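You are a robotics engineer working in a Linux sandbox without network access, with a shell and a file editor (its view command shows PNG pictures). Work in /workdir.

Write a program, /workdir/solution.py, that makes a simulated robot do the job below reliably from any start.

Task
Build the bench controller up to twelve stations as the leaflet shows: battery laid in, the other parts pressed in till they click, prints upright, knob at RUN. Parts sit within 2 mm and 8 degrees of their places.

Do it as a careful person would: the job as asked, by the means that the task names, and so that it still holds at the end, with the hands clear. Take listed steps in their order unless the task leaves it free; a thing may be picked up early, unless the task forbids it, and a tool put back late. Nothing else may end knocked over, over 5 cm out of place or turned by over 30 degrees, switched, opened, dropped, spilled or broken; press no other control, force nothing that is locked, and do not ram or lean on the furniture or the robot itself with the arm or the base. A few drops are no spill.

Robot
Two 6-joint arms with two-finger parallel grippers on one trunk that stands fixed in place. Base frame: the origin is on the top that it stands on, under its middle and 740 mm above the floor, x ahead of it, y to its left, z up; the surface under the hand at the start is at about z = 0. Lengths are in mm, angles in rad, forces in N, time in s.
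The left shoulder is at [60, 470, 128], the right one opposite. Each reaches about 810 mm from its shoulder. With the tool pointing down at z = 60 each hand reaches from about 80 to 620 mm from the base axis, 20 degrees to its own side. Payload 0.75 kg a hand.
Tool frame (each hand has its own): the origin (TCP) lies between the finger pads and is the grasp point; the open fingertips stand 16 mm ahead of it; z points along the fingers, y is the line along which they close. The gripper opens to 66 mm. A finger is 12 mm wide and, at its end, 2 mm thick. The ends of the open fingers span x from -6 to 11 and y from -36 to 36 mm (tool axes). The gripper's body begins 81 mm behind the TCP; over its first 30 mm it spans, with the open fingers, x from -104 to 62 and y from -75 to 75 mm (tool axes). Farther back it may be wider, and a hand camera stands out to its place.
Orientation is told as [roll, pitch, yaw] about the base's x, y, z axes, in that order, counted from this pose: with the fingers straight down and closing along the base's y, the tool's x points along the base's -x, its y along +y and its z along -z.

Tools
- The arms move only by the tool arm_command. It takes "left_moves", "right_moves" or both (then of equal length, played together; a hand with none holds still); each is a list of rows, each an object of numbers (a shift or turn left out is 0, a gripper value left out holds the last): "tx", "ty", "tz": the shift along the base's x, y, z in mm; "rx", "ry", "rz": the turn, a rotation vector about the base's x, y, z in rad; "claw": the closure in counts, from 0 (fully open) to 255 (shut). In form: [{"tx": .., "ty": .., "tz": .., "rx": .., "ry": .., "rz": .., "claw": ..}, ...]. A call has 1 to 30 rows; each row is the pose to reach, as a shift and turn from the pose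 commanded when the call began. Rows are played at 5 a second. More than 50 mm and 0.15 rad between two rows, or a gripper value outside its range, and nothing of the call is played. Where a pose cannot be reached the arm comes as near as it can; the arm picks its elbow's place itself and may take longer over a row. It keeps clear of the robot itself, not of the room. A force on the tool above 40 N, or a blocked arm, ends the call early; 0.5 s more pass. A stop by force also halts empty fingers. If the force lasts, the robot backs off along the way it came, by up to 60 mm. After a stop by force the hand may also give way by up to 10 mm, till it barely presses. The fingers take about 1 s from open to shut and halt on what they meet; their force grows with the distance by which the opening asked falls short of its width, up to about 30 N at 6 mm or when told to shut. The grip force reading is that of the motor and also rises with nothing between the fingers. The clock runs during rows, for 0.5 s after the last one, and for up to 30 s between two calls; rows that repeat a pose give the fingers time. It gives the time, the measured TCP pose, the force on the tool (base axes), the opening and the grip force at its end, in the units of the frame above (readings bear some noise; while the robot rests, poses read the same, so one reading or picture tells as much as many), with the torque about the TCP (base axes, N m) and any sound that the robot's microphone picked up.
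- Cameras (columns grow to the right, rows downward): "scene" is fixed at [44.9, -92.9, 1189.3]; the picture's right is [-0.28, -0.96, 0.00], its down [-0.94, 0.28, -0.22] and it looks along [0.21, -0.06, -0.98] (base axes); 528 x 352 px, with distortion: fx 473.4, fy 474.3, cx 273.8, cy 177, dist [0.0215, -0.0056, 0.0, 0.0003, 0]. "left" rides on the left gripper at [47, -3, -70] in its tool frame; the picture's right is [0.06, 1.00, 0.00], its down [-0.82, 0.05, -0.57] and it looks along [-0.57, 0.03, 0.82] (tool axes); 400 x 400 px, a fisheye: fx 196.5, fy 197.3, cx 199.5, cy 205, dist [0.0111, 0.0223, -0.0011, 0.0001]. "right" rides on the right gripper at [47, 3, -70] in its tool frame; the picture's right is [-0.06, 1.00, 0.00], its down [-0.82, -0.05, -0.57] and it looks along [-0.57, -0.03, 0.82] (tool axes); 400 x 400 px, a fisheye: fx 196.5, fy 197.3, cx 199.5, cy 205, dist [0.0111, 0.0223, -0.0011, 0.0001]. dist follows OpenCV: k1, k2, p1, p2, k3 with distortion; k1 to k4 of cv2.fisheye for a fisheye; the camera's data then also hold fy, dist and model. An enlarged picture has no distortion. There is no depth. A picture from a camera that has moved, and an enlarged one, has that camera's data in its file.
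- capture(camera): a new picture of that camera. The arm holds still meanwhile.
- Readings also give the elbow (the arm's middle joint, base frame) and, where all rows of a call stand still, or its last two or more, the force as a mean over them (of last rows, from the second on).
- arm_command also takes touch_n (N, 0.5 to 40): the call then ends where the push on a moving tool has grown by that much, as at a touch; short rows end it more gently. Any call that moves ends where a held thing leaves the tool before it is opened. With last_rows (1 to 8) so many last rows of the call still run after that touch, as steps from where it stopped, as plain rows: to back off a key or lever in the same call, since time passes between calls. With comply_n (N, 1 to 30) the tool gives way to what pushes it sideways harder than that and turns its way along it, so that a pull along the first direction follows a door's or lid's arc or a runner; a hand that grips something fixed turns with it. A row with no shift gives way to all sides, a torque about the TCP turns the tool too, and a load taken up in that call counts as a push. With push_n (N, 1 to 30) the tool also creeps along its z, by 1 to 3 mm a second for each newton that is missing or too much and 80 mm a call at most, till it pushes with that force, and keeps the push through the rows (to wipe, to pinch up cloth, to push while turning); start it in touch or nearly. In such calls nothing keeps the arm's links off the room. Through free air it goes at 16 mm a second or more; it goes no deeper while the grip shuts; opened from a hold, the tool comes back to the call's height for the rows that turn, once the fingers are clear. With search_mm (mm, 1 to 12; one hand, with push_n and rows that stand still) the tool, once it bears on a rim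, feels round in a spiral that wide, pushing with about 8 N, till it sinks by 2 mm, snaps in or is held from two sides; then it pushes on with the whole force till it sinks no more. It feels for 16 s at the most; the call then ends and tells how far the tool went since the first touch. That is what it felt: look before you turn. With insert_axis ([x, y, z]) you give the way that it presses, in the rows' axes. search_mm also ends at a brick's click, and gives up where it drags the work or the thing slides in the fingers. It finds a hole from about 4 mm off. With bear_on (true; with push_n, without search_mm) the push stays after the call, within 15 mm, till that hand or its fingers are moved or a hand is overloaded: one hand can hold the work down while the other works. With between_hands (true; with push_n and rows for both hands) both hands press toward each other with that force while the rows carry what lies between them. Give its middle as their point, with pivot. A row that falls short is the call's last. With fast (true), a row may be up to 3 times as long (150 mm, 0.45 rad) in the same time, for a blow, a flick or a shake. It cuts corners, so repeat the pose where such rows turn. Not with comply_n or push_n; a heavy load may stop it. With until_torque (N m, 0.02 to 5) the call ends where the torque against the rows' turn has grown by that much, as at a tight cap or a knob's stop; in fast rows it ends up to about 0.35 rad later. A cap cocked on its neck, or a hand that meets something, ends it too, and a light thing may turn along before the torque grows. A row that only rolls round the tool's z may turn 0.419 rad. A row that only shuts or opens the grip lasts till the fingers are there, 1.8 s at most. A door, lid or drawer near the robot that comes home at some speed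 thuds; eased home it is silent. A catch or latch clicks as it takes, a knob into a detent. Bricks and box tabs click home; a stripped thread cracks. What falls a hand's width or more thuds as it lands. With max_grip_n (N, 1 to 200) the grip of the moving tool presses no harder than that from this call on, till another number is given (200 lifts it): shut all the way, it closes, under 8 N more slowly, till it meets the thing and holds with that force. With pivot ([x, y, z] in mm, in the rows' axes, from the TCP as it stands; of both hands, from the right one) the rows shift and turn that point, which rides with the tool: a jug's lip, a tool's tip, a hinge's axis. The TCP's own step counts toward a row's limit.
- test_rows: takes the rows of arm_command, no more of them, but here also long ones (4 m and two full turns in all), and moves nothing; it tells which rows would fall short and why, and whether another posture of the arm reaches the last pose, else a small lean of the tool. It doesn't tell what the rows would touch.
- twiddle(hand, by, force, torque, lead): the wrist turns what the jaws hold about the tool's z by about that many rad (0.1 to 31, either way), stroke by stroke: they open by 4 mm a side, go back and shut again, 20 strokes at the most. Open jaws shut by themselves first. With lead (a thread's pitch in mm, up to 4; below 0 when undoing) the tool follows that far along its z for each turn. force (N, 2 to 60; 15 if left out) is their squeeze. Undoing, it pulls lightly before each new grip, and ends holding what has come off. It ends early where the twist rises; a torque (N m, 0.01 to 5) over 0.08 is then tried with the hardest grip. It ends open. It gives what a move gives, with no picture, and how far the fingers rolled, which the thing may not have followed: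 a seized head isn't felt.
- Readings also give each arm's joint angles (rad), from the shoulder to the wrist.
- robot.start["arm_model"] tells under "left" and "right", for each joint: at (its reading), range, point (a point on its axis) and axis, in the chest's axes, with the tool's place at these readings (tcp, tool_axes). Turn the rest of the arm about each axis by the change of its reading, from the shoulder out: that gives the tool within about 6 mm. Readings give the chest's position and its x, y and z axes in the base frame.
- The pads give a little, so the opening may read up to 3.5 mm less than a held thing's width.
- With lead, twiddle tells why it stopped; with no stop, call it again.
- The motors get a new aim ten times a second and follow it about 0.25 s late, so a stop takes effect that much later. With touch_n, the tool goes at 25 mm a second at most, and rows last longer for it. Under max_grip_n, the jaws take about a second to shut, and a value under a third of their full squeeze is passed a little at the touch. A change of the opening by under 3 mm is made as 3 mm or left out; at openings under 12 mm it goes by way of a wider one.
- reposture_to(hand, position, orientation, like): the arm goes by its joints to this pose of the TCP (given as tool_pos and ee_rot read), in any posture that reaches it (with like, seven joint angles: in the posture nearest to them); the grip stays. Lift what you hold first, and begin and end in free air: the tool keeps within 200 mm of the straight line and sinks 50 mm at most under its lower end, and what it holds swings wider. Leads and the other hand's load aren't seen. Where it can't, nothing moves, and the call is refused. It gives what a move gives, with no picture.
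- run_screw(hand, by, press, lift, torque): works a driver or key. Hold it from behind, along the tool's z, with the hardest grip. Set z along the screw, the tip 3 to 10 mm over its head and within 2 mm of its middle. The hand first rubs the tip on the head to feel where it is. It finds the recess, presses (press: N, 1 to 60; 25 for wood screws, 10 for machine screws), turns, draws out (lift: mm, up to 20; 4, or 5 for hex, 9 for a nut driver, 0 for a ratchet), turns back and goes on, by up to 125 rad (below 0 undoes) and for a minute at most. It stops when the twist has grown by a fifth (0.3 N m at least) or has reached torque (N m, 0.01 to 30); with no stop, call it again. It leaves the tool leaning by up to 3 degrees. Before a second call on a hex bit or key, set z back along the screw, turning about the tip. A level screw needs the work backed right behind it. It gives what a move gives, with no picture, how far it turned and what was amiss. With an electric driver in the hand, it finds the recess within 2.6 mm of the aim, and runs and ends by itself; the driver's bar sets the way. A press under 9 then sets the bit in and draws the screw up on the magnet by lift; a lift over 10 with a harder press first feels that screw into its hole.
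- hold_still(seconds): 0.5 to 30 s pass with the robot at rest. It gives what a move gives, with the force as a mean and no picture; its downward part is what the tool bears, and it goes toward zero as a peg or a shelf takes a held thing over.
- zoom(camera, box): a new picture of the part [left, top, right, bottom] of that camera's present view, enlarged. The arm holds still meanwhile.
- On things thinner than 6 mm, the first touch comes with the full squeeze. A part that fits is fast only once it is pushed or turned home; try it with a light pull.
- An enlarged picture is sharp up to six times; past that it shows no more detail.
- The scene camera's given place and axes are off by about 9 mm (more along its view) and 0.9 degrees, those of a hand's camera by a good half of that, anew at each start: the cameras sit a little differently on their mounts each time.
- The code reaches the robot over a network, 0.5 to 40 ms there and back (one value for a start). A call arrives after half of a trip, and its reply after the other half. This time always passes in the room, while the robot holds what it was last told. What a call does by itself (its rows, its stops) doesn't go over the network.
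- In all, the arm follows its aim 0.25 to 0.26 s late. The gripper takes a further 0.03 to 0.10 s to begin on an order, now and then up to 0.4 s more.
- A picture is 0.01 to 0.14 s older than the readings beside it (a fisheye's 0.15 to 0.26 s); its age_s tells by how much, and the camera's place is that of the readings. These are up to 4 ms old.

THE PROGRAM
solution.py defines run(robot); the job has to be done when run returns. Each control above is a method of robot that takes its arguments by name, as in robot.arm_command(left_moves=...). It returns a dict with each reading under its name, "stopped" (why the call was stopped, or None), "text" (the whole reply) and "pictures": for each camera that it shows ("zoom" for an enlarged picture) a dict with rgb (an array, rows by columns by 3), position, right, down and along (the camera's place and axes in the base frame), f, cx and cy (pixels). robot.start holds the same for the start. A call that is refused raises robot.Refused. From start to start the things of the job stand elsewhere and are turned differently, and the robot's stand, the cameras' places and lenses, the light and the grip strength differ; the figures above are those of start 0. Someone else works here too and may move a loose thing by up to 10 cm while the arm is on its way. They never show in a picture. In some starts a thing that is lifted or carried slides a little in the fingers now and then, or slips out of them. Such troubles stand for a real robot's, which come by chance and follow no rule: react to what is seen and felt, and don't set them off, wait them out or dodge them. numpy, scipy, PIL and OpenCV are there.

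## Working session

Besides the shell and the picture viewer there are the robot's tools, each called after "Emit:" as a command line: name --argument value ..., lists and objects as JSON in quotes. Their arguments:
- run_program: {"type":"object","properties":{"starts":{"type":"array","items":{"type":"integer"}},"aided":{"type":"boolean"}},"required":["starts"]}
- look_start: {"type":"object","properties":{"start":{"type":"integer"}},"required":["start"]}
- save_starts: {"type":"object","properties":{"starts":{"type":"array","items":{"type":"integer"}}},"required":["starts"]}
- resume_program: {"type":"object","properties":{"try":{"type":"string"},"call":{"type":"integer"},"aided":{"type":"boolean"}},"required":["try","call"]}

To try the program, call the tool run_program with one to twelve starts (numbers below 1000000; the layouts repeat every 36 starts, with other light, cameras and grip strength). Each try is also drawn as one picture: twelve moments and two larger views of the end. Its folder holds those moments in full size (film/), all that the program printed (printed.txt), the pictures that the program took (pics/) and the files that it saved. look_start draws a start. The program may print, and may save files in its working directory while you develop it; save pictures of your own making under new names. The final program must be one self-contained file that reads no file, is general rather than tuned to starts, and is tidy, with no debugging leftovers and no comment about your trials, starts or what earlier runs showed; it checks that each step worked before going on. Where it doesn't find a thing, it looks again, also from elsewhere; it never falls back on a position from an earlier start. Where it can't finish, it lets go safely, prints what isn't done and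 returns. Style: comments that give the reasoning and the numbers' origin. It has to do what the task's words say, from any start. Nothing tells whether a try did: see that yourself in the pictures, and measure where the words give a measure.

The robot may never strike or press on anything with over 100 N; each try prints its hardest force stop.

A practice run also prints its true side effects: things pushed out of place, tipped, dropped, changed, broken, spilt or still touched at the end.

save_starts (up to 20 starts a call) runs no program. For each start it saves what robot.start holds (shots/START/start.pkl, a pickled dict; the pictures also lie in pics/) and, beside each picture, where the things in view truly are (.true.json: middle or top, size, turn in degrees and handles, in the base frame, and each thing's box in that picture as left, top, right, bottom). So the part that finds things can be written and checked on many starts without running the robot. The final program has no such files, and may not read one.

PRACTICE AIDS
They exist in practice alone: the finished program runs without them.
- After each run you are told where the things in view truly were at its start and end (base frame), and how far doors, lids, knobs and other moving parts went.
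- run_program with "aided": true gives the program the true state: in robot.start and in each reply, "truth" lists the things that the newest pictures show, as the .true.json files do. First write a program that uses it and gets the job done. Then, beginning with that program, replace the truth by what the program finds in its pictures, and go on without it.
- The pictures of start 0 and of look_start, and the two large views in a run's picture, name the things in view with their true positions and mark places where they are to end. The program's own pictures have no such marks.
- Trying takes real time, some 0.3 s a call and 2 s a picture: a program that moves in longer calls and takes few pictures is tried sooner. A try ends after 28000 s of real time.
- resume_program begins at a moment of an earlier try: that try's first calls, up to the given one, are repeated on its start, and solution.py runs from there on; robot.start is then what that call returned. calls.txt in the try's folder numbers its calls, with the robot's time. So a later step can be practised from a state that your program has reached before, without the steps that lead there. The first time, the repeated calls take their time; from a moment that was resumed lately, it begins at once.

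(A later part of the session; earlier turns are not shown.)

```bash
cd /workdir && cat src/80_build.py; cat dev/harness.py dev/e10.py
```

```text
class Builder:
    SURE_LEAD = 45  # mm of edge; a wrong way of lying wins by less than half of that

    def __init__(self, bench):
        self.bench, self.scout, self.carry = bench, Scout(bench), None

    def undone(self):
        return [socket for socket in JOB if not any(part.socket is socket for part in self.bench.parts)]

    def build(self):
        """Fills the sockets in the leaflet's order. One takes three carries at most, so 20 tries are ample."""
        self.bench.get_ready()
        self.scout.survey(200, self.bench.arms[1].gripper()[:3, 3])
        tries = dict.fromkeys(JOB, 0)
        while self.undone() and max(tries.values()) < 20:
            socket = self.undone()[0]
            tries[socket] += 1
            try:
                self.free_hands()
                self.carry = carry = self.choose(socket)
                if carry is None:
                    continue
                trace('CARRY', socket.name, carry.arm.side, 'w', carry.grasp.width, carry.part.middle, '->', carry.target[:3, 3], 'tilts', [round(math.acos(-.99999 * (T @ carry.grasp.T)[2, 2]) / DEG) for T in (carry.part.T, carry.target)], 'lead %.0f' % carry.part.lead)
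                if self.approach(carry):
                    self.grip(carry)
                    if carry.fits:
                        self.fit(carry, socket)
                    else:
                        self.put_down(carry, carry.target)
            except Setback as setback:
                print(f'At the {socket.name}: {setback}.')
                trace('SETBACK', socket.name, setback)
                if isinstance(setback, Lost):
                    self.scout.survey(170, setback.point, 140)

    def choose(self, socket):
        """The next carry toward filling the socket; None if a part had to be pushed into reach first."""
        def loose():
            return [part for part in self.bench.parts if part.kind is socket.kind and not part.socket]

        for distance in (150, 240):
            if not loose():
                self.scout.survey(distance, self.bench.housing[:3, 3])
        if not loose():
            raise Setback(f'no {socket.kind.name} was found')
        # Parts between the arms go first, as that is where parts are passed from one to the other.
        between = np.mean([arm.shoulder for arm in self.bench.arms], 0)
        parts = sorted(loose(), key=lambda part: np.linalg.norm(part.middle - between))
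        for part in parts:
            carry = Planner(self.bench, part).plan(socket)
            if carry:
                return carry
        for part in parts:
            self.scout.examine(part)
            planner = Planner(self.bench, part)
            carry = planner.plan(socket)
            if carry:
                return carry
            push = planner.shove()
            if push:
                return self.shove(part, *push)
            for other in self.bench.parts:  # a neighbour may be in the way
                if other is not part and not other.socket and np.linalg.norm(other.middle - part.middle) < 110:
                    carry = Planner(self.bench, other).set_aside()
                    if carry:
                        return carry
        raise Setback(f'the {socket.kind.name} cannot be reached')

    def shove(self, part, arm, path):
        """Slides a part along the bench with shut fingertips, and looks where it has got to."""
        trace('SHOVE', arm.side, part.middle, arm.gripper(path[0])[:3, 3], arm.gripper(path[-1])[:3, 3], arm.gripper(path[0])[:3, 2])
        self.bench.travel(arm, arm.lifted(path[0], HOVER), opening=0)
        arm.glide(path[0], (38, 26, 16, 8, 3, 0))
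        arm.settle(arm.gripper(path[0]), (2, 2.5, 0.05), 2)
        moved = arm.gripper(path[-1])[:3, 3] - arm.gripper(path[2])[:3, 3]
        part.put(pose(moved) @ part.T, doubt=30)
        arm.move(path[1:])
        arm.glide(path[-2], (4, 10, 19, 31, 45))
        self.scout.examine(part)

    def in_sight(self, arm, part):
        """Whether most of a part is in the open as the arm's camera sees it."""
        points = apply(raised(part.T, 2), part.hull)
        return self.bench.room(part).hides(points, arm.camera()[:3, 3]).mean() < 0.4

    def approach(self, carry):
        """Goes over the part and looks at it; False if the carry has to be planned anew."""
        arm, part, planned = carry.arm, carry.part, carry.part.T
        _, opening = Planner(self.bench, part).opening(carry.grasp, planned)
        self.bench.travel(arm, arm.lifted(arm.reach(planned @ carry.grasp.T), HOVER), opening)
        seen = self.scout.check(arm, part) if self.in_sight(arm, part) else len(part.views) > 1
        if not seen or (part.lead < self.SURE_LEAD and len(part.views) < 4):
            trace('second look', seen, part.lead)
            self.scout.examine(part)
            return False
        if not part.same(part.T, planned):
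            trace('lies otherwise')
            return False
        if part.kind.is_round:
            part.T = part.T @ pose(R=turn(EZ * rotvec(inv(part.T) @ planned)[2]))
        return True

    def grip(self, carry):
        """Comes down on the part, with a last look on the way, and shuts the fingers on it."""
        arm, part, grasp, opening = carry.arm, carry.part, carry.grasp, carry.arm.opening
        arm.glide(arm.reach(part.T @ grasp.T), (38, 28, 20), slant=0.7)
        if self.in_sight(arm, part):
            radius = part.kind.shape.radius
            picture = arm.look(part.middle, radius + 12)
            fit = fit_lying(picture, part.kind, part.T, self.bench.blockers(arm, picture, part.middle, radius, part))
            note('pre', arm, picture, fit); trace('pre %.2f' % fit.support, gap(part.T, fit.T) / [1, 1, 1, DEG, DEG, DEG], 'miss', gap(part.T @ grasp.T, arm.gripper())[:3], opening)
            if fit.support < 0.3:
                raise Setback(f'the {part.kind.name} has moved')
            part.T = fit.T
        part.put(part.T)
        q = arm.reach(part.T @ grasp.T)
        if opening - grasp.width < 10:
            arm.settle(arm.gripper(arm.lifted(q, 15, slant=0.7)), (1.2, 4, 0.03), 3)
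        arm.glide(q, (14, 9, 4, 0), slant=0.7)
        arm.settle(part.T @ grasp.T, (1.5, 1.2, 0.03), 3)
        # Shutting centres the part between the fingers, and leaves the rest of the miss as it is.
        miss = unstep(inv(part.T @ grasp.T) @ arm.gripper()) * [1, 0, 1, 0, 1, 0]
        if np.linalg.norm(miss[:3]) > 5:
            arm.awkward.append(q)
            raise Setback(f'the fingers did not get round the {part.kind.name}')
        arm.set_fingers(0)
        trace('shut', arm.opening, arm.reply[arm.side + '_gripper_force'], miss[:3])
        if not grasp.width - 4 < arm.opening < grasp.width + 2:
            arm.awkward.append(q)
            self.let_go(arm, opening)
            raise Setback(f'the fingers did not shut squarely on the {part.kind.name}')
        arm.part, arm.grasp = part, grasp.T @ step(miss)

    def put_down(self, carry, target):
        """Sets the held part on the bench and looks how it has come to lie."""
        arm, part, G = carry.arm, carry.part, target @ carry.grasp.T
        self.lift_clear(arm)
        self.bench.travel(arm, arm.lifted(arm.reach(G), 40))
        self.bench.shunned.append(G[:3, 3])  # till it has proved to be free
        arm.glide(arm.reach(G), (28, 18, 11, 6, 3, 0))
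        if arm.push() < 8:
            arm.settle(G, (10, 2.5, 0.1), 1)
        trace('put', gap(G, arm.gripper()) / [1, 1, 1, DEG, DEG, DEG], arm.push())
        if (arm.gripper() - G)[2, 3] > 11:  # a part that has slid in the fingers touches up to that much early
            raise Setback('something lies where the part was to go')
        self.bench.shunned.pop()
        part.put(target)
        self.let_go(arm, Planner(self.bench, part).opening(carry.grasp, target)[1])
        if not self.scout.check(arm, part):
            self.scout.examine(part)

    def lift_clear(self, arm):
        if self.bench.leeway(arm, arm.q, self.bench.room(), finger_points(arm.opening)) < 20:
            arm.rise()

    @staticmethod
    def let_go(arm, opening):
        arm.part = None
        arm.set_fingers(opening)
        arm.rise()

    def sight_socket(self, arm, socket):
        """The housing's pose as this camera sees it now, which takes out what the calibration left."""
        bench, point = self.bench, apply(self.bench.housing, socket.place[:3, 3])
        picture = arm.look(point, 72)
        blockers = arm.fingers() + [(solid, arm.load_pose() if part is arm.part else part.T)
                                    for part in bench.parts if part.socket or part is arm.part
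                                    for solid in part.kind.shape.solids]
        hold = stiffness([0.4, 0.4, 0.2, 0.002, 0.002, 0.002], inv(socket.place))
        fit = fit_edges(picture, HOUSING, bench.housing, hold, 2 * picture.scale_at(point), blockers,
                        [part.socket.name for part in bench.parts if part.socket])
        note('socket', arm, picture, fit); trace('socket %.2f' % fit.support, fit.count, unstep(inv(bench.housing @ socket.place) @ fit.T @ socket.place) / [1, 1, 1, DEG, DEG, DEG])
        return fit.T if fit.support > 0.45 and fit.count > 60 else bench.housing

    def fit(self, carry, socket):
        """Sets the held part into its socket and presses it home."""
        arm, part, place = carry.arm, carry.part, inv(self.bench.housing) @ carry.target
        watch = SlideWatch(arm)
        arm.rise()
        self.bench.travel(arm, arm.lifted(arm.reach(carry.target @ arm.grasp), HOVER))
        for _ in range(3):
            arm.straight(raised(carry.target @ arm.grasp, socket.depth + 16), stride=10)
            if watch.has_slid():
                raise Setback(f'the {part.kind.name} has slid in the fingers')
            seat = self.sight_socket(arm, socket) @ place
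            # The sockets' lead-in takes up 2 mm, so 0.8 mm and as much again at the part's ends will do.
            above = raised(seat @ arm.grasp, socket.depth + 4.5)
            arm.straight(above, stride=5)
            arm.settle(above, (0.8, 3, min(0.03, 1.1 / part.kind.shape.radius)))
            trace('near', unstep(inv(seat) @ arm.load_pose()) / [1, 1, 1, DEG, DEG, DEG])
            arm.sounds = ''
            if self.press(arm, socket, seat @ arm.grasp):
                break
        else:
            arm.awkward.append(arm.q)
            raise Setback(f'the {part.kind.name} did not go in')
        part.put(seat)
        part.socket = socket
        self.let_go(arm, Planner(self.bench, part).opening(carry.grasp, seat, fitting=True)[1])
        picture = arm.look(part.middle, part.kind.shape.radius + 20); fit = fit_edges(picture, part.kind.shape, seat, stiffness([.4, .4, 3, .02, .02, .02]), 8, self.bench.blockers(arm, picture, part.middle, 30, part)); note('done', arm, picture, fit, name=socket.name); trace('DONE', socket.name, arm.sounds, '%.2f' % fit.support, unstep(inv(seat) @ fit.T) / [1, 1, 1, DEG, DEG, DEG])
        if socket.snaps and not arm.has_clicked():
            self.poke(carry, socket)

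    @staticmethod
    def press(arm, socket, home):
        """Goes down to the gripper pose `home` and pushes harder step by step till there is a click.

        It returns whether the part is in its socket. A part waits about 1 mm short of home for its
        click; the height tells of that only under a light push, before the fingers may have slid.
        """
        arm.straight(home, stride=3, trust=0)
        rest = arm.aim
        for force in range(6, 49, 6):
            trace('press', force - 6, gap(home, arm.gripper()) / [1, 1, 1, DEG, DEG, DEG], arm.reply[arm.side + '_contact_force'])
            if force <= 18:
                height = (arm.gripper() - home)[2, 3]
            is_home = arm.has_clicked() if socket.snaps else height < 1.5
            on_rim = force >= 18 and height > socket.depth - 1.7
            # Push fits take up to 25 N, and the robot stops at 40 N.
            if is_home or on_rim or arm.push() > (31 if socket.snaps else 12) or not arm.lean(rest, force):
                break
        arm.lean(rest, 0)
        return arm.has_clicked() or height < 2.5

    def poke(self, carry, socket):
        """Presses on a part's top with shut fingers, for a fit that is tighter than the grip is firm."""
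        arm, part = carry.arm, carry.part
        top = part.T @ carry.grasp.T
        top[2, 3] = apply(part.T, part.kind.shape.corners)[:, 2].max()
        arm.set_fingers(0)
        for _ in range(3):
            arm.straight(raised(top, 7), stride=8)
            arm.settle(raised(top, 7), (1, 3, 0.03))
            self.press(arm, socket, top)
            arm.rise()
            trace('POKED', arm.sounds)
            if arm.has_clicked():
                return
        print(f'The {socket.name} is filled, but no click was heard.')

    def free_hands(self):
        """After a setback: lifts the hands clear, and puts what one holds back where it was taken."""
        for arm in self.bench.arms:
            self.lift_clear(arm)
            if arm.part:
                arm.rest(1)  # empty fingers have shut by then
                if arm.opening < max(self.carry.grasp.width - 14, 2):
                    part, arm.part = arm.part, None
                    self.bench.parts.remove(part)
                    raise Lost(f'the {part.kind.name} has slipped from the fingers', arm.gripper()[:3, 3])
                self.put_down(self.carry, arm.part.T)

    def withdraw(self):
        """Leaves both hands empty and clear of the work."""
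        for _ in range(3):
            try:
                self.free_hands()
                for arm in self.bench.arms:
                    self.bench.park(arm)
                return
            except Setback as setback:
                print(f'While withdrawing: {setback}.')


# ---- development harness (not part of the final program) ----
import pickle, time, traceback
np.set_printoptions(precision=1, suppress=True, linewidth=200)
LOG = []
STATE = dict(n=0, truth={}, clock=0)
def note(what, arm=None, picture=None, fit=None, **more):
    e = dict(what=what, n=STATE['n'], clock=STATE['clock'], **more)
    if arm is not None: e.update(side=arm.side, q=arm.q.copy(), G=arm.gripper(), opening=arm.opening)
    if picture is not None:
        e.update(jpg=cv2.imencode('.jpg', picture.rgb.astype(np.uint8)[..., ::-1], [1, 97])[1], f=picture.f, c=picture.centre, camera=picture.camera, bench=picture.bench)
    if fit is not None:
        e.update(T=fit.T, support=fit.support, count=fit.count)
        if fit.edges is not None: e.update(px=picture.pixels(apply(fit.T, fit.edges.points)).astype('f4'), half=fit.edges.half.astype('f4'), found=fit.found.astype('f4'))
    LOG.append(e)
def trace(*a):
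    with open('trace.txt', 'a') as f: print('%4d %6.1f' % (STATE['n'], STATE['clock']), *a, file=f)
def extra(r): return [l for l in r['text'].split('\n') if not l.startswith(('clock', 'left_', 'right_', 'chest', 'left joints', 'right joints', 'stops so far'))]
class Spy:
    def __init__(s, robot): s._r = robot; s.start = robot.start; s.Refused = robot.Refused; s._t(robot.start)
    def _t(s, r):
        if r.get('truth'): LOG.append(dict(what='truth', n=STATE['n'], truth=r['truth'])); STATE['last_truth'] = r['truth']
    def __getattr__(s, name):
        def call(**kw):
            STATE['n'] += 1
            r = getattr(s._r, name)(**kw); s._t(r)
            if 'clock' in r:
                STATE['clock'] = r['clock']
                LOG.append(dict(what='call', n=STATE['n'], name=name, kw=kw, r={k: v for k, v in r.items() if k not in ('pictures', 'truth')}))
                if extra(r): trace('   >', *extra(r))
            return r
        return call
job = run
def run(robot):
    t = time.process_time()
    try: main(Spy(robot))
    except Exception: print(traceback.format_exc()[-900:]); trace(traceback.format_exc())
    finally:
        pickle.dump(LOG, open('log.pkl', 'wb')); trace('cpu', time.process_time() - t)
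def main(robot):
    get_ready, choose = Bench.get_ready, Builder.choose
    def ready(b):
        get_ready(b)
        note('cal', H=b.housing, leaflet=b.leaflet, x=b.calibration.x, arms=[(a.offsets, a.stand, a.mount) for a in b.arms], scene=robot.start['pictures']['scene']['position'])
        trace('calibrated', b.housing[:3, 3], b.leaflet[:2, 3], [round(float(e['support']), 2) for e in LOG if 'support' in e])
    def spy(B, socket):
        b = B.bench
        note('parts', parts=[(p.kind.name, p.T, p.lead) for p in b.parts], sockets=[p.socket and p.socket.name for p in b.parts])
        if B.scout.missing(): trace('missing', [k.name for k in B.scout.missing()])
        STATE['none'] = STATE.get('none', 0) + (not any(p.kind is socket.kind and not p.socket for p in b.parts))
        if STATE['clock'] > 2800 or STATE['none'] > 2: raise SystemError('too long')
        return choose(B, socket)
    Bench.get_ready, Builder.choose = ready, spy
    job(robot)
```

```bash
cd /workdir && ls; ls runs 2>/dev/null | tail -30; cat dev/lib.py | head -120; cat dev/ds.py; cat dev/v.py dev/w.py dev/calls.py dev/force.py dev/ed.py
```

```text
dev
pics
runs
shots
solution.py
src
start0
tmp
tools
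014_start11
014_start13
014_start15
014_start16
014_start3
014_start6
015_start0
015_start10
015_start15
015_start16
016_start0
016_start1
016_start10
016_start12
016_start13
016_start14
016_start15
016_start2
016_start4
016_start5
016_start6
016_start8
017_start10
017_start11
017_start13
017_start16
017_start17
017_start3
017_start7
017_start9
import glob,pickle,sys,time
sys.path.insert(0,'/workdir/tools')
from mont import mont
exec(open('/workdir/dev/base.py').read()); exec(open('/workdir/dev/kin.py').read())
for _f in sorted(glob.glob('/workdir/src/*.py')): exec(compile(open(_f).read(),_f,'exec'))
def campose(m):
    R=np.array([m['right'],m['down'],m['along']]).T; U,_,V=np.linalg.svd(R); return pose(m['position'],U@V)
def draw(pic,fits,s=1.0,gamma=0.7,text=None):
    im=cv2.resize((255*(np.clip(pic.rgb[...,::-1],0,255)/255.)**gamma).astype(np.uint8),None,fx=s,fy=s,interpolation=cv2.INTER_CUBIC)
    for f in fits if isinstance(fits,(list,tuple)) else [fits]:
        if f is None or f.edges is None: continue
        e=f.edges; px=pic.pixels(apply(f.T,e.points))
        for p,h,g in zip(px,e.half,f.found):
            a=((p-h*.6+.5)*s-.5)*16;b=((p+h*.6+.5)*s-.5)*16
            cv2.line(im,tuple(int(v) for v in a),tuple(int(v) for v in b),(0,255,255) if g>.4 else (255,0,255),1,cv2.LINE_AA,4)
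    if text: cv2.putText(im,text,(3,14),0,0.45,(0,0,0),3);cv2.putText(im,text,(3,14),0,0.45,(255,255,255),1)
    return im
def load(run): return pickle.load(open(glob.glob(f'/workdir/runs/{run}/log.pkl')[0],'rb'))
def pic_of(e): return Picture(dict(rgb=cv2.imdecode(e['jpg'],1)[...,::-1],f=e['f'],cx=e['c'][0],cy=e['c'][1]),e['camera'],e['bench'])
def show(e,s=0.75,text=None,edges=True):
    im=draw(pic_of(e),[],s,text=text or f"{e['n']} {e['what']} {e.get('side','')[:1]} {e.get('support',0):.2f} {e.get('count',0)}")
    for p,h,g in zip(e.get('px',[]) if edges else [],e.get('half',[]),e.get('found',[])):
        a=((p-h*.6+.5)*s-.5)*16;b=((p+h*.6+.5)*s-.5)*16
        if np.abs(a).max()<1e5: cv2.line(im,tuple(int(v) for v in a),tuple(int(v) for v in b),(0,255,255) if g>.4 else (255,0,255),1,cv2.LINE_AA,4)
    return im
def note(*a,**k): pass
def trace(*a): print(*a)
class Mock:
    def __init__(s,k=0): s.start=pickle.load(open(f'/workdir/shots/{k}/start.pkl','rb'))
def recal(L):
    b=Bench(Mock());A={a.side:a for a in b.arms}
    for e in L:
        if e['what']=='scene': b.calibration=Calibration(b.arms,e['T'])
        if e['what'] in('housing','fingers') and e['support']>(.7 if e['what']=='housing' else .8):
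            a=A[e['side']];a.q=e['q'];p=pic_of(e)
            f=find_fingers(p,e['opening']) if e['what']=='fingers' else fit_edges(p,HOUSING,e['T'],stiffness([20]*3+[.1]*3),3,[(s,e['G']) for s in finger_solids(66,75)])
            b.calibration.add(a,p,f,e['what']=='fingers')
    for e in L:
        if 'jpg' in e and 'side' in e and e['what']!='fingers':
            a=A[e['side']];c=a.gripper(e['q'])@a.mount
            if 'T' in e: e['T']=c@inv(e['camera'])@e['T']
            e['camera']=c;e['G']=a.gripper(e['q'])
    return b
def grid_view(p,F,size,px=300,g=2,G=10,text=None):
    sc=px/size;im,m=top_view(p,F,(size,size),sc);im=(255*((im*m[...,None])[::-1,:,::-1]/255)**.55).astype(np.uint8).copy();n=int(size/2/g)
    for i in range(-n,n+1):
        for j in range(-n,n+1): cv2.circle(im,(int(px/2+i*g*sc),int(px/2-j*g*sc)),1 if i*g%G==0==j*g%G else 0,(0,0,255),-1)
    if text: cv2.putText(im,text,(3,14),0,0.45,(0,255,255),1)
    return im
exec(open('/workdir/dev/lib.py').read())
np.set_printoptions(precision=2,suppress=True,linewidth=200)
NAMES={'backup battery':BATTERY,'two-station module':MODULE,'green terminal block':GREEN_BLOCK,'white terminal block':WHITE_BLOCK,'blue fuse carrier':FUSE,'orange sensor link':LINK,'red blanking cap':CAP}
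KIND={k.name:k for k in Scout.KINDS}
def world(L):
    c=[e for e in L if e['what']=='cal'][0];m=Mock();m.start['pictures']['scene']['position']=c['scene'];b=Bench(m);b.calibration=Calibration(b.arms,c['H']);b.calibration.housing=c['H'];b.leaflet=c['leaflet']
    for a,(o,s,mo) in zip(b.arms,c['arms']): a.offsets,a.stand,a.mount=o,s,mo
    return b
def truths(L):
    out=[]
    for e in L:
        if e['what']=='truth':
            for t in e['truth']:
                k=NAMES.get(t['name'])
                if k is None: k=KNOB if 'knob' in t['name'] else COVER if 'cover' in t['name'] else None
                if k and not any(k is o[0] and np.linalg.norm(o[1]-t['centre'])<6 for o in out): out.append((k,np.array(t['centre']),t['yaw']))
    return out
def arm_at(b,e):
    a=b.arms[e['side']=='right'];a.q=e['q'];a.opening=e['opening'];return a
RUNS=['014_start%d'%k for k in (1,3,6,10,11,13,15)]

def labelled(L):
    """true parts in the run's own frame: (kind, middle, T or None)"""
    T=truths(L);P=[(KIND[n],apply(X,KIND[n].shape.middle),X,lead) for n,X,lead in [e for e in L if e['what']=='parts'][0]['parts']]
    pr=np.array([(t[1][:2],p[1][:2]) for p in P for t in T if t[0] is p[0] and t[0] is not BATTERY and np.linalg.norm(t[1]-p[1])<16])
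    M=cv2.estimateAffinePartial2D(pr[:,0].astype('f4'),pr[:,1].astype('f4'))[0]
    out=[(k,np.r_[M@np.r_[c[:2],1],c[2]],yaw) for k,c,yaw in T]
    for k,m,X,lead in P:
        if k in(KNOB,COVER,CAP) and lead>25 and not any(o[0] is k and np.linalg.norm(o[1]-m)<12 for o in out): out.append((k,m,rotvec(X)[2]/DEG))
    return out
exec(open('/workdir/dev/lib.py').read())
# usage: v.py run whats n0 n1 cols scale
a=sys.argv; L=load(a[1]); W=a[2].split(','); n0,n1=int(a[3]),int(a[4]); cols=int(a[5]); px=int(a[6])
ims=[]
for e in L:
    if 'jpg' in e and (W==['all'] or e['what'] in W) and n0<=e['n']<=n1:
        h=max(pic_of(e).size); ims.append(show(e,px/h,edges=len(a)<8))
print(len(ims)); cv2.imwrite('/workdir/tmp/m.png',mont(ims,cols))
exec(open('/workdir/dev/lib.py').read())
# usage: w.py cols px run:n,n,n run:n ...
a=sys.argv;ims=[]
for s in a[3:]:
    r,ns=s.split(':');L=load(r)
    for n in ns.split(','):
        for e in L:
            if 'jpg' in e and e['n']==abs(int(n)): ims.append(show(e,int(a[2])/max(pic_of(e).size),edges=int(n)>0));break
cv2.imwrite('/workdir/tmp/m.png',mont(ims,int(a[1])))
exec(open('/workdir/dev/ds.py').read())
# usage: calls.py run n0 n1
a=sys.argv;L=load(a[1]);b=world(L)
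for e in L:
    if e['what']=='call' and int(a[2])<=e['n']<=int(a[3]):
        r=e['r'];kw=e['kw']
        s='left' if 'left_moves' in kw else 'right' if 'right_moves' in kw else None
        if s is None: print(e['n'],e['name'],r.get('heard') or '');continue
        A=b.arms[s=='right'];A.read(r);G=A.gripper();rows=kw[s+'_moves']
        print(e['n'],s[0],len(rows),'last',np.array([rows[-1][k] for k in('tx','ty','tz')]).round(1),'claw',rows[0].get('claw'),'G',G[:3,3].round(1),'z',G[:3,2],'q',A.q.round(3).tolist(),'F',r[s+'_contact_force'],'w',r[s+'_grip_width'],r.get('heard') or '',(r['stopped'] or '')[:30],'OUT' if 'out of reach' in r['text'] else '')
exec(open('/workdir/dev/ds.py').read())
L=load(sys.argv[1]);b=world(L);s=sys.argv[2];A=b.arms[s=='right']
for e in L:
    if e['what']=='parts' and e['n']<int(sys.argv[3]): P=e['parts']
    if e['what']=='call' and e['n']==int(sys.argv[3]):
        r=e['r'];A.read(r);G=A.gripper();F=np.array(r[s+'_contact_force']);M=np.array(r[s+'_ft_torque'])*1000
        p=np.array(r[s+'_tool_pos'])+np.cross(F,M)/(F@F);print('F',F,'M',M)
        for z in range(0,130,20): x=p+(z-p[2])*F/F[2];print('base',x.round(),'gripper',apply(inv(G),x).round(),'housing',apply(inv(b.housing),x).round())
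        B=apply(G,BODY_POINTS);i=B[:,2].argmin();print('lowest',B[i],BODY_POINTS[i]);d=np.linalg.norm((B-A.shoulder)[:,:2],axis=1)
        for i in np.argsort(d)[:4]: print('axis dist',d[i].round(),B[i].round(),BODY_POINTS[i].round())
        print([(n,apply(T,KIND[n].shape.middle).round().tolist()) for n,T,l in P if np.linalg.norm(T[:3,3]-G[:3,3])<200])
def sub(p, *pairs):
    p = '/workdir/' + p; s = open(p).read()
    for a, b in zip(pairs[::2], pairs[1::2]):
        assert s.count(a) == 1, (p, s.count(a), a[:60])
        s = s.replace(a, b)
    open(p, 'w').write(s)
def cut(p, start, end, new):
    """replace from `start` up to (not including) `end` (None = end of file)"""
    p = '/workdir/' + p; s = open(p).read(); assert s.count(start) == 1, (p, s.count(start), start)
    i = s.index(start); j = s.index(end, i + 1) if end else len(s)
    open(p, 'w').write(s[:i] + new + s[j:])
```

```bash
cd /workdir; ls runs/017_start7 runs/017_start7/film; tail -60 runs/017_start7/trace.txt
```

```text
runs/017_start7:
calls.txt
film
film.png
log.pkl
pics
printed.txt
solution.py
trace.txt

runs/017_start7/film:
00_0s.png
01_36s.png
02_87s.png
03_135s.png
04_242s.png
05_335s.png
06_537s.png
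07_735s.png
08_908s.png
09_1062s.png
10_1307s.png
11_1466s.png
1018 1291.6 CARRY cap 2 left w 24 [288.5 554.    8.5] -> [268.8 262.6  68. ] tilts [0, 0] lead 61
1024 1298.3 pre 0.75 [ 0.  -0.2 -0.1 -0.1 -0.  -9. ] miss [-1.6  1.  19.5] 42.2
1026 1301.2 shut 22.1 32.7 [-0.1  0.   0.6]
1028 1302.3 learn 0.75 [-1.8 -0.1  0.2  0.   0.  -0.1]
1033 1309.6 held 1.01 shift 1.58
1034 1309.6 socket 0.69 100 [ 0.2 -0.1 -0.3  0.2  0.  -0. ]
1035 1311.1 near [-0.2  0.4  9.1 -0.2  0.2  0.4]
1036 1312.7 press 0 [ 0.4  0.3  0.7 -0.1 -0.   0.1] [0.0, 1.5, 9.3]
1037 1313.4 press 6 [ 0.7  0.4  0.5 -0.2 -0.2  0.1] [-1.5, 2.2, 15.4]
1038 1314.1    > heard: snap
1038 1314.1 press 12 [ 0.3  0.8 -0.5  0.1 -0.4  0.3] [-0.2, 1.8, 20.4]
1043 1318.6 DONE cap 2 snap 0.73 [-0.3  0.4 -0.6 -0.2 -0.2 -0.2]
1043 1318.6 plan cost 4.9
1043 1318.6 CARRY knob right w 10.4 [ 182.2 -342.9   10.8] -> [145.   0.   0.] tilts [26, 26] lead 37
1050 1329.3 pre 0.87 [-0.2 -0.1  0.1  0.  -0.1 -0. ] miss [ 4.6 -1.6 21. ] 28.7
1052 1332.1 shut 10.2 33.0 [ 0.3  0.  -0.4]
1055 1339.5 put [-0.1  1.4  2.1  0.4  0.1  0.6] 4.6
1059 1343.7 plan cost 1.1
1059 1343.7 CARRY knob left w 10.4 [145.    4.3  10.6] -> [413.6  65.2  79. ] tilts [0, 0] lead 45
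1067 1358.2 pre 0.79 [ 0.   0.  -0.2 -0.   0.   0. ] miss [ 0.4  0.2 19.3] 28.1
1069 1360.9 shut 9.9 32.7 [ 1.1 -0.   0.9]
1071 1362.0 learn 0.74 [-0.3 -0.1 -0.1  0.  -0.   0.3]
1076 1369.8 held 1.04 shift 0.00
1077 1369.8 socket 0.85 132 [-0.2 -0.  -0.2  0.   0.  -0.1]
1082 1374.4 near [-0.6 -0.3 13.  -0.   0.3 -0.1]
1083 1376.1 press 0 [ 0.  -0.7  3.7 -0.1 -0.   0.1] [3.6, -4.9, 10.2]
1084 1376.9 press 6 [-0.3 -0.2  0.3 -0.2 -0.1  0.1] [4.7, -5.0, 13.0]
1085 1377.6 press 12 [-0.3 -0.1  0.2 -0.3 -0.1  0.1] [-2.6, 3.2, 13.6]
1086 1378.3    > heard: snap
1086 1378.3 press 18 [-0.1  0.4 -0.8 -0.2 -0.1  0.2] [-0.7, 0.8, 17.5]
1091 1382.8 DONE knob snap 0.78 [-0.1  0.1 -0.5  0.8 -0.2  0.2]
1091 1382.8 plan cost 3.2
1091 1382.8 CARRY cover right w 12 [ 481.1 -213.9    8.6] -> [303.1 118.5  80. ] tilts [26, 26] lead 398
1098 1394.5 pre 0.85 [-0.2  0.2  0.1  0.  -0.1 -0.1] miss [ 3.   4.1 19.6] 29.0
1102 1398.7 shut 11.2 32.7 [-0.8  0.  -0.5]
1104 1399.7 learn 0.82 [-1.6 -0.5  0.4  0.1 -0.   0.1]
1110 1412.0 held 0.87 shift 0.00
1111 1412.0 socket 0.89 79 [-0.   0.1 -0.1  0.  -0.   0. ]
1112 1413.0 near [ 0.6 -0.4  7.3 -0.2 -0.2 -0.3]
1113 1414.3 press 0 [-1.2  0.   6.4  0.5 -0.2  0.1] [2.7, 6.3, -0.1]
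1114 1415.1 press 6 [-0.6 -1.1  5.5  0.2 -0.  -0. ] [5.3, 8.4, 4.1]
1115 1415.8 press 12 [-0.4 -4.5  2.2 -0.3  0.   0.1] [6.9, 14.0, 9.9]
1116 1416.5 press 18 [-0.5 -5.   2.2 -0.4  0.1  0.2] [5.2, 8.6, 13.2]
1117 1417.3 press 24 [-0.7 -6.4  2.2 -0.6  0.1  0. ] [8.2, 17.4, 19.7]
1118 1418.0 press 30 [-0.6 -7.3  1.9 -0.7  0.3  0.1] [6.6, 13.5, 24.6]
1119 1419.1    > stopped in row 1 (right hand): the force on the tool passed its limit at 40 N (the readings are from after the stop); the commanded pose is now the measured one
1124 1424.0 DONE cover  0.71 [ 0.3  0.3  0.2 -1.1 -3.2 -0.4]
1130 1430.3 press 0 [ 0.9  2.7  7.8  0.9 -0.2 -0. ] [2.6, 4.0, 13.6]
1131 1431.0 press 6 [ 0.8  2.6  7.9  1.2 -0.2 -0.1] [6.3, 8.5, 19.0]
1132 1431.8 press 12 [ 0.7  2.7  7.8  1.2 -0.3  0.1] [2.2, 3.3, 18.2]
1134 1434.2 POKED 
1144 1443.6 press 0 [ 1.4  2.   8.   0.8 -0.3 -0.2] [-0.5, -2.4, 12.3]
1145 1444.4 press 6 [ 1.3  2.   7.9  0.8 -0.4  0.2] [-2.2, -5.9, 13.8]
1146 1445.1 press 12 [ 1.3  1.9  7.8  0.8 -0.4  0.2] [5.4, 10.9, 27.1]
1148 1447.6 POKED 
1158 1456.7 press 0 [-0.6  1.8  7.9  0.7  0.1 -0.1] [-2.2, -3.3, 13.6]
1159 1457.4 press 6 [-0.6  2.   7.9  0.9  0.  -0.1] [-2.5, -1.9, 16.9]
1160 1458.2 press 12 [-0.6  2.   7.8  1.  -0.1 -0. ] [4.0, 11.5, 27.5]
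1162 1460.8 POKED 
1164 1466.1 cpu 119.69937106600001
```

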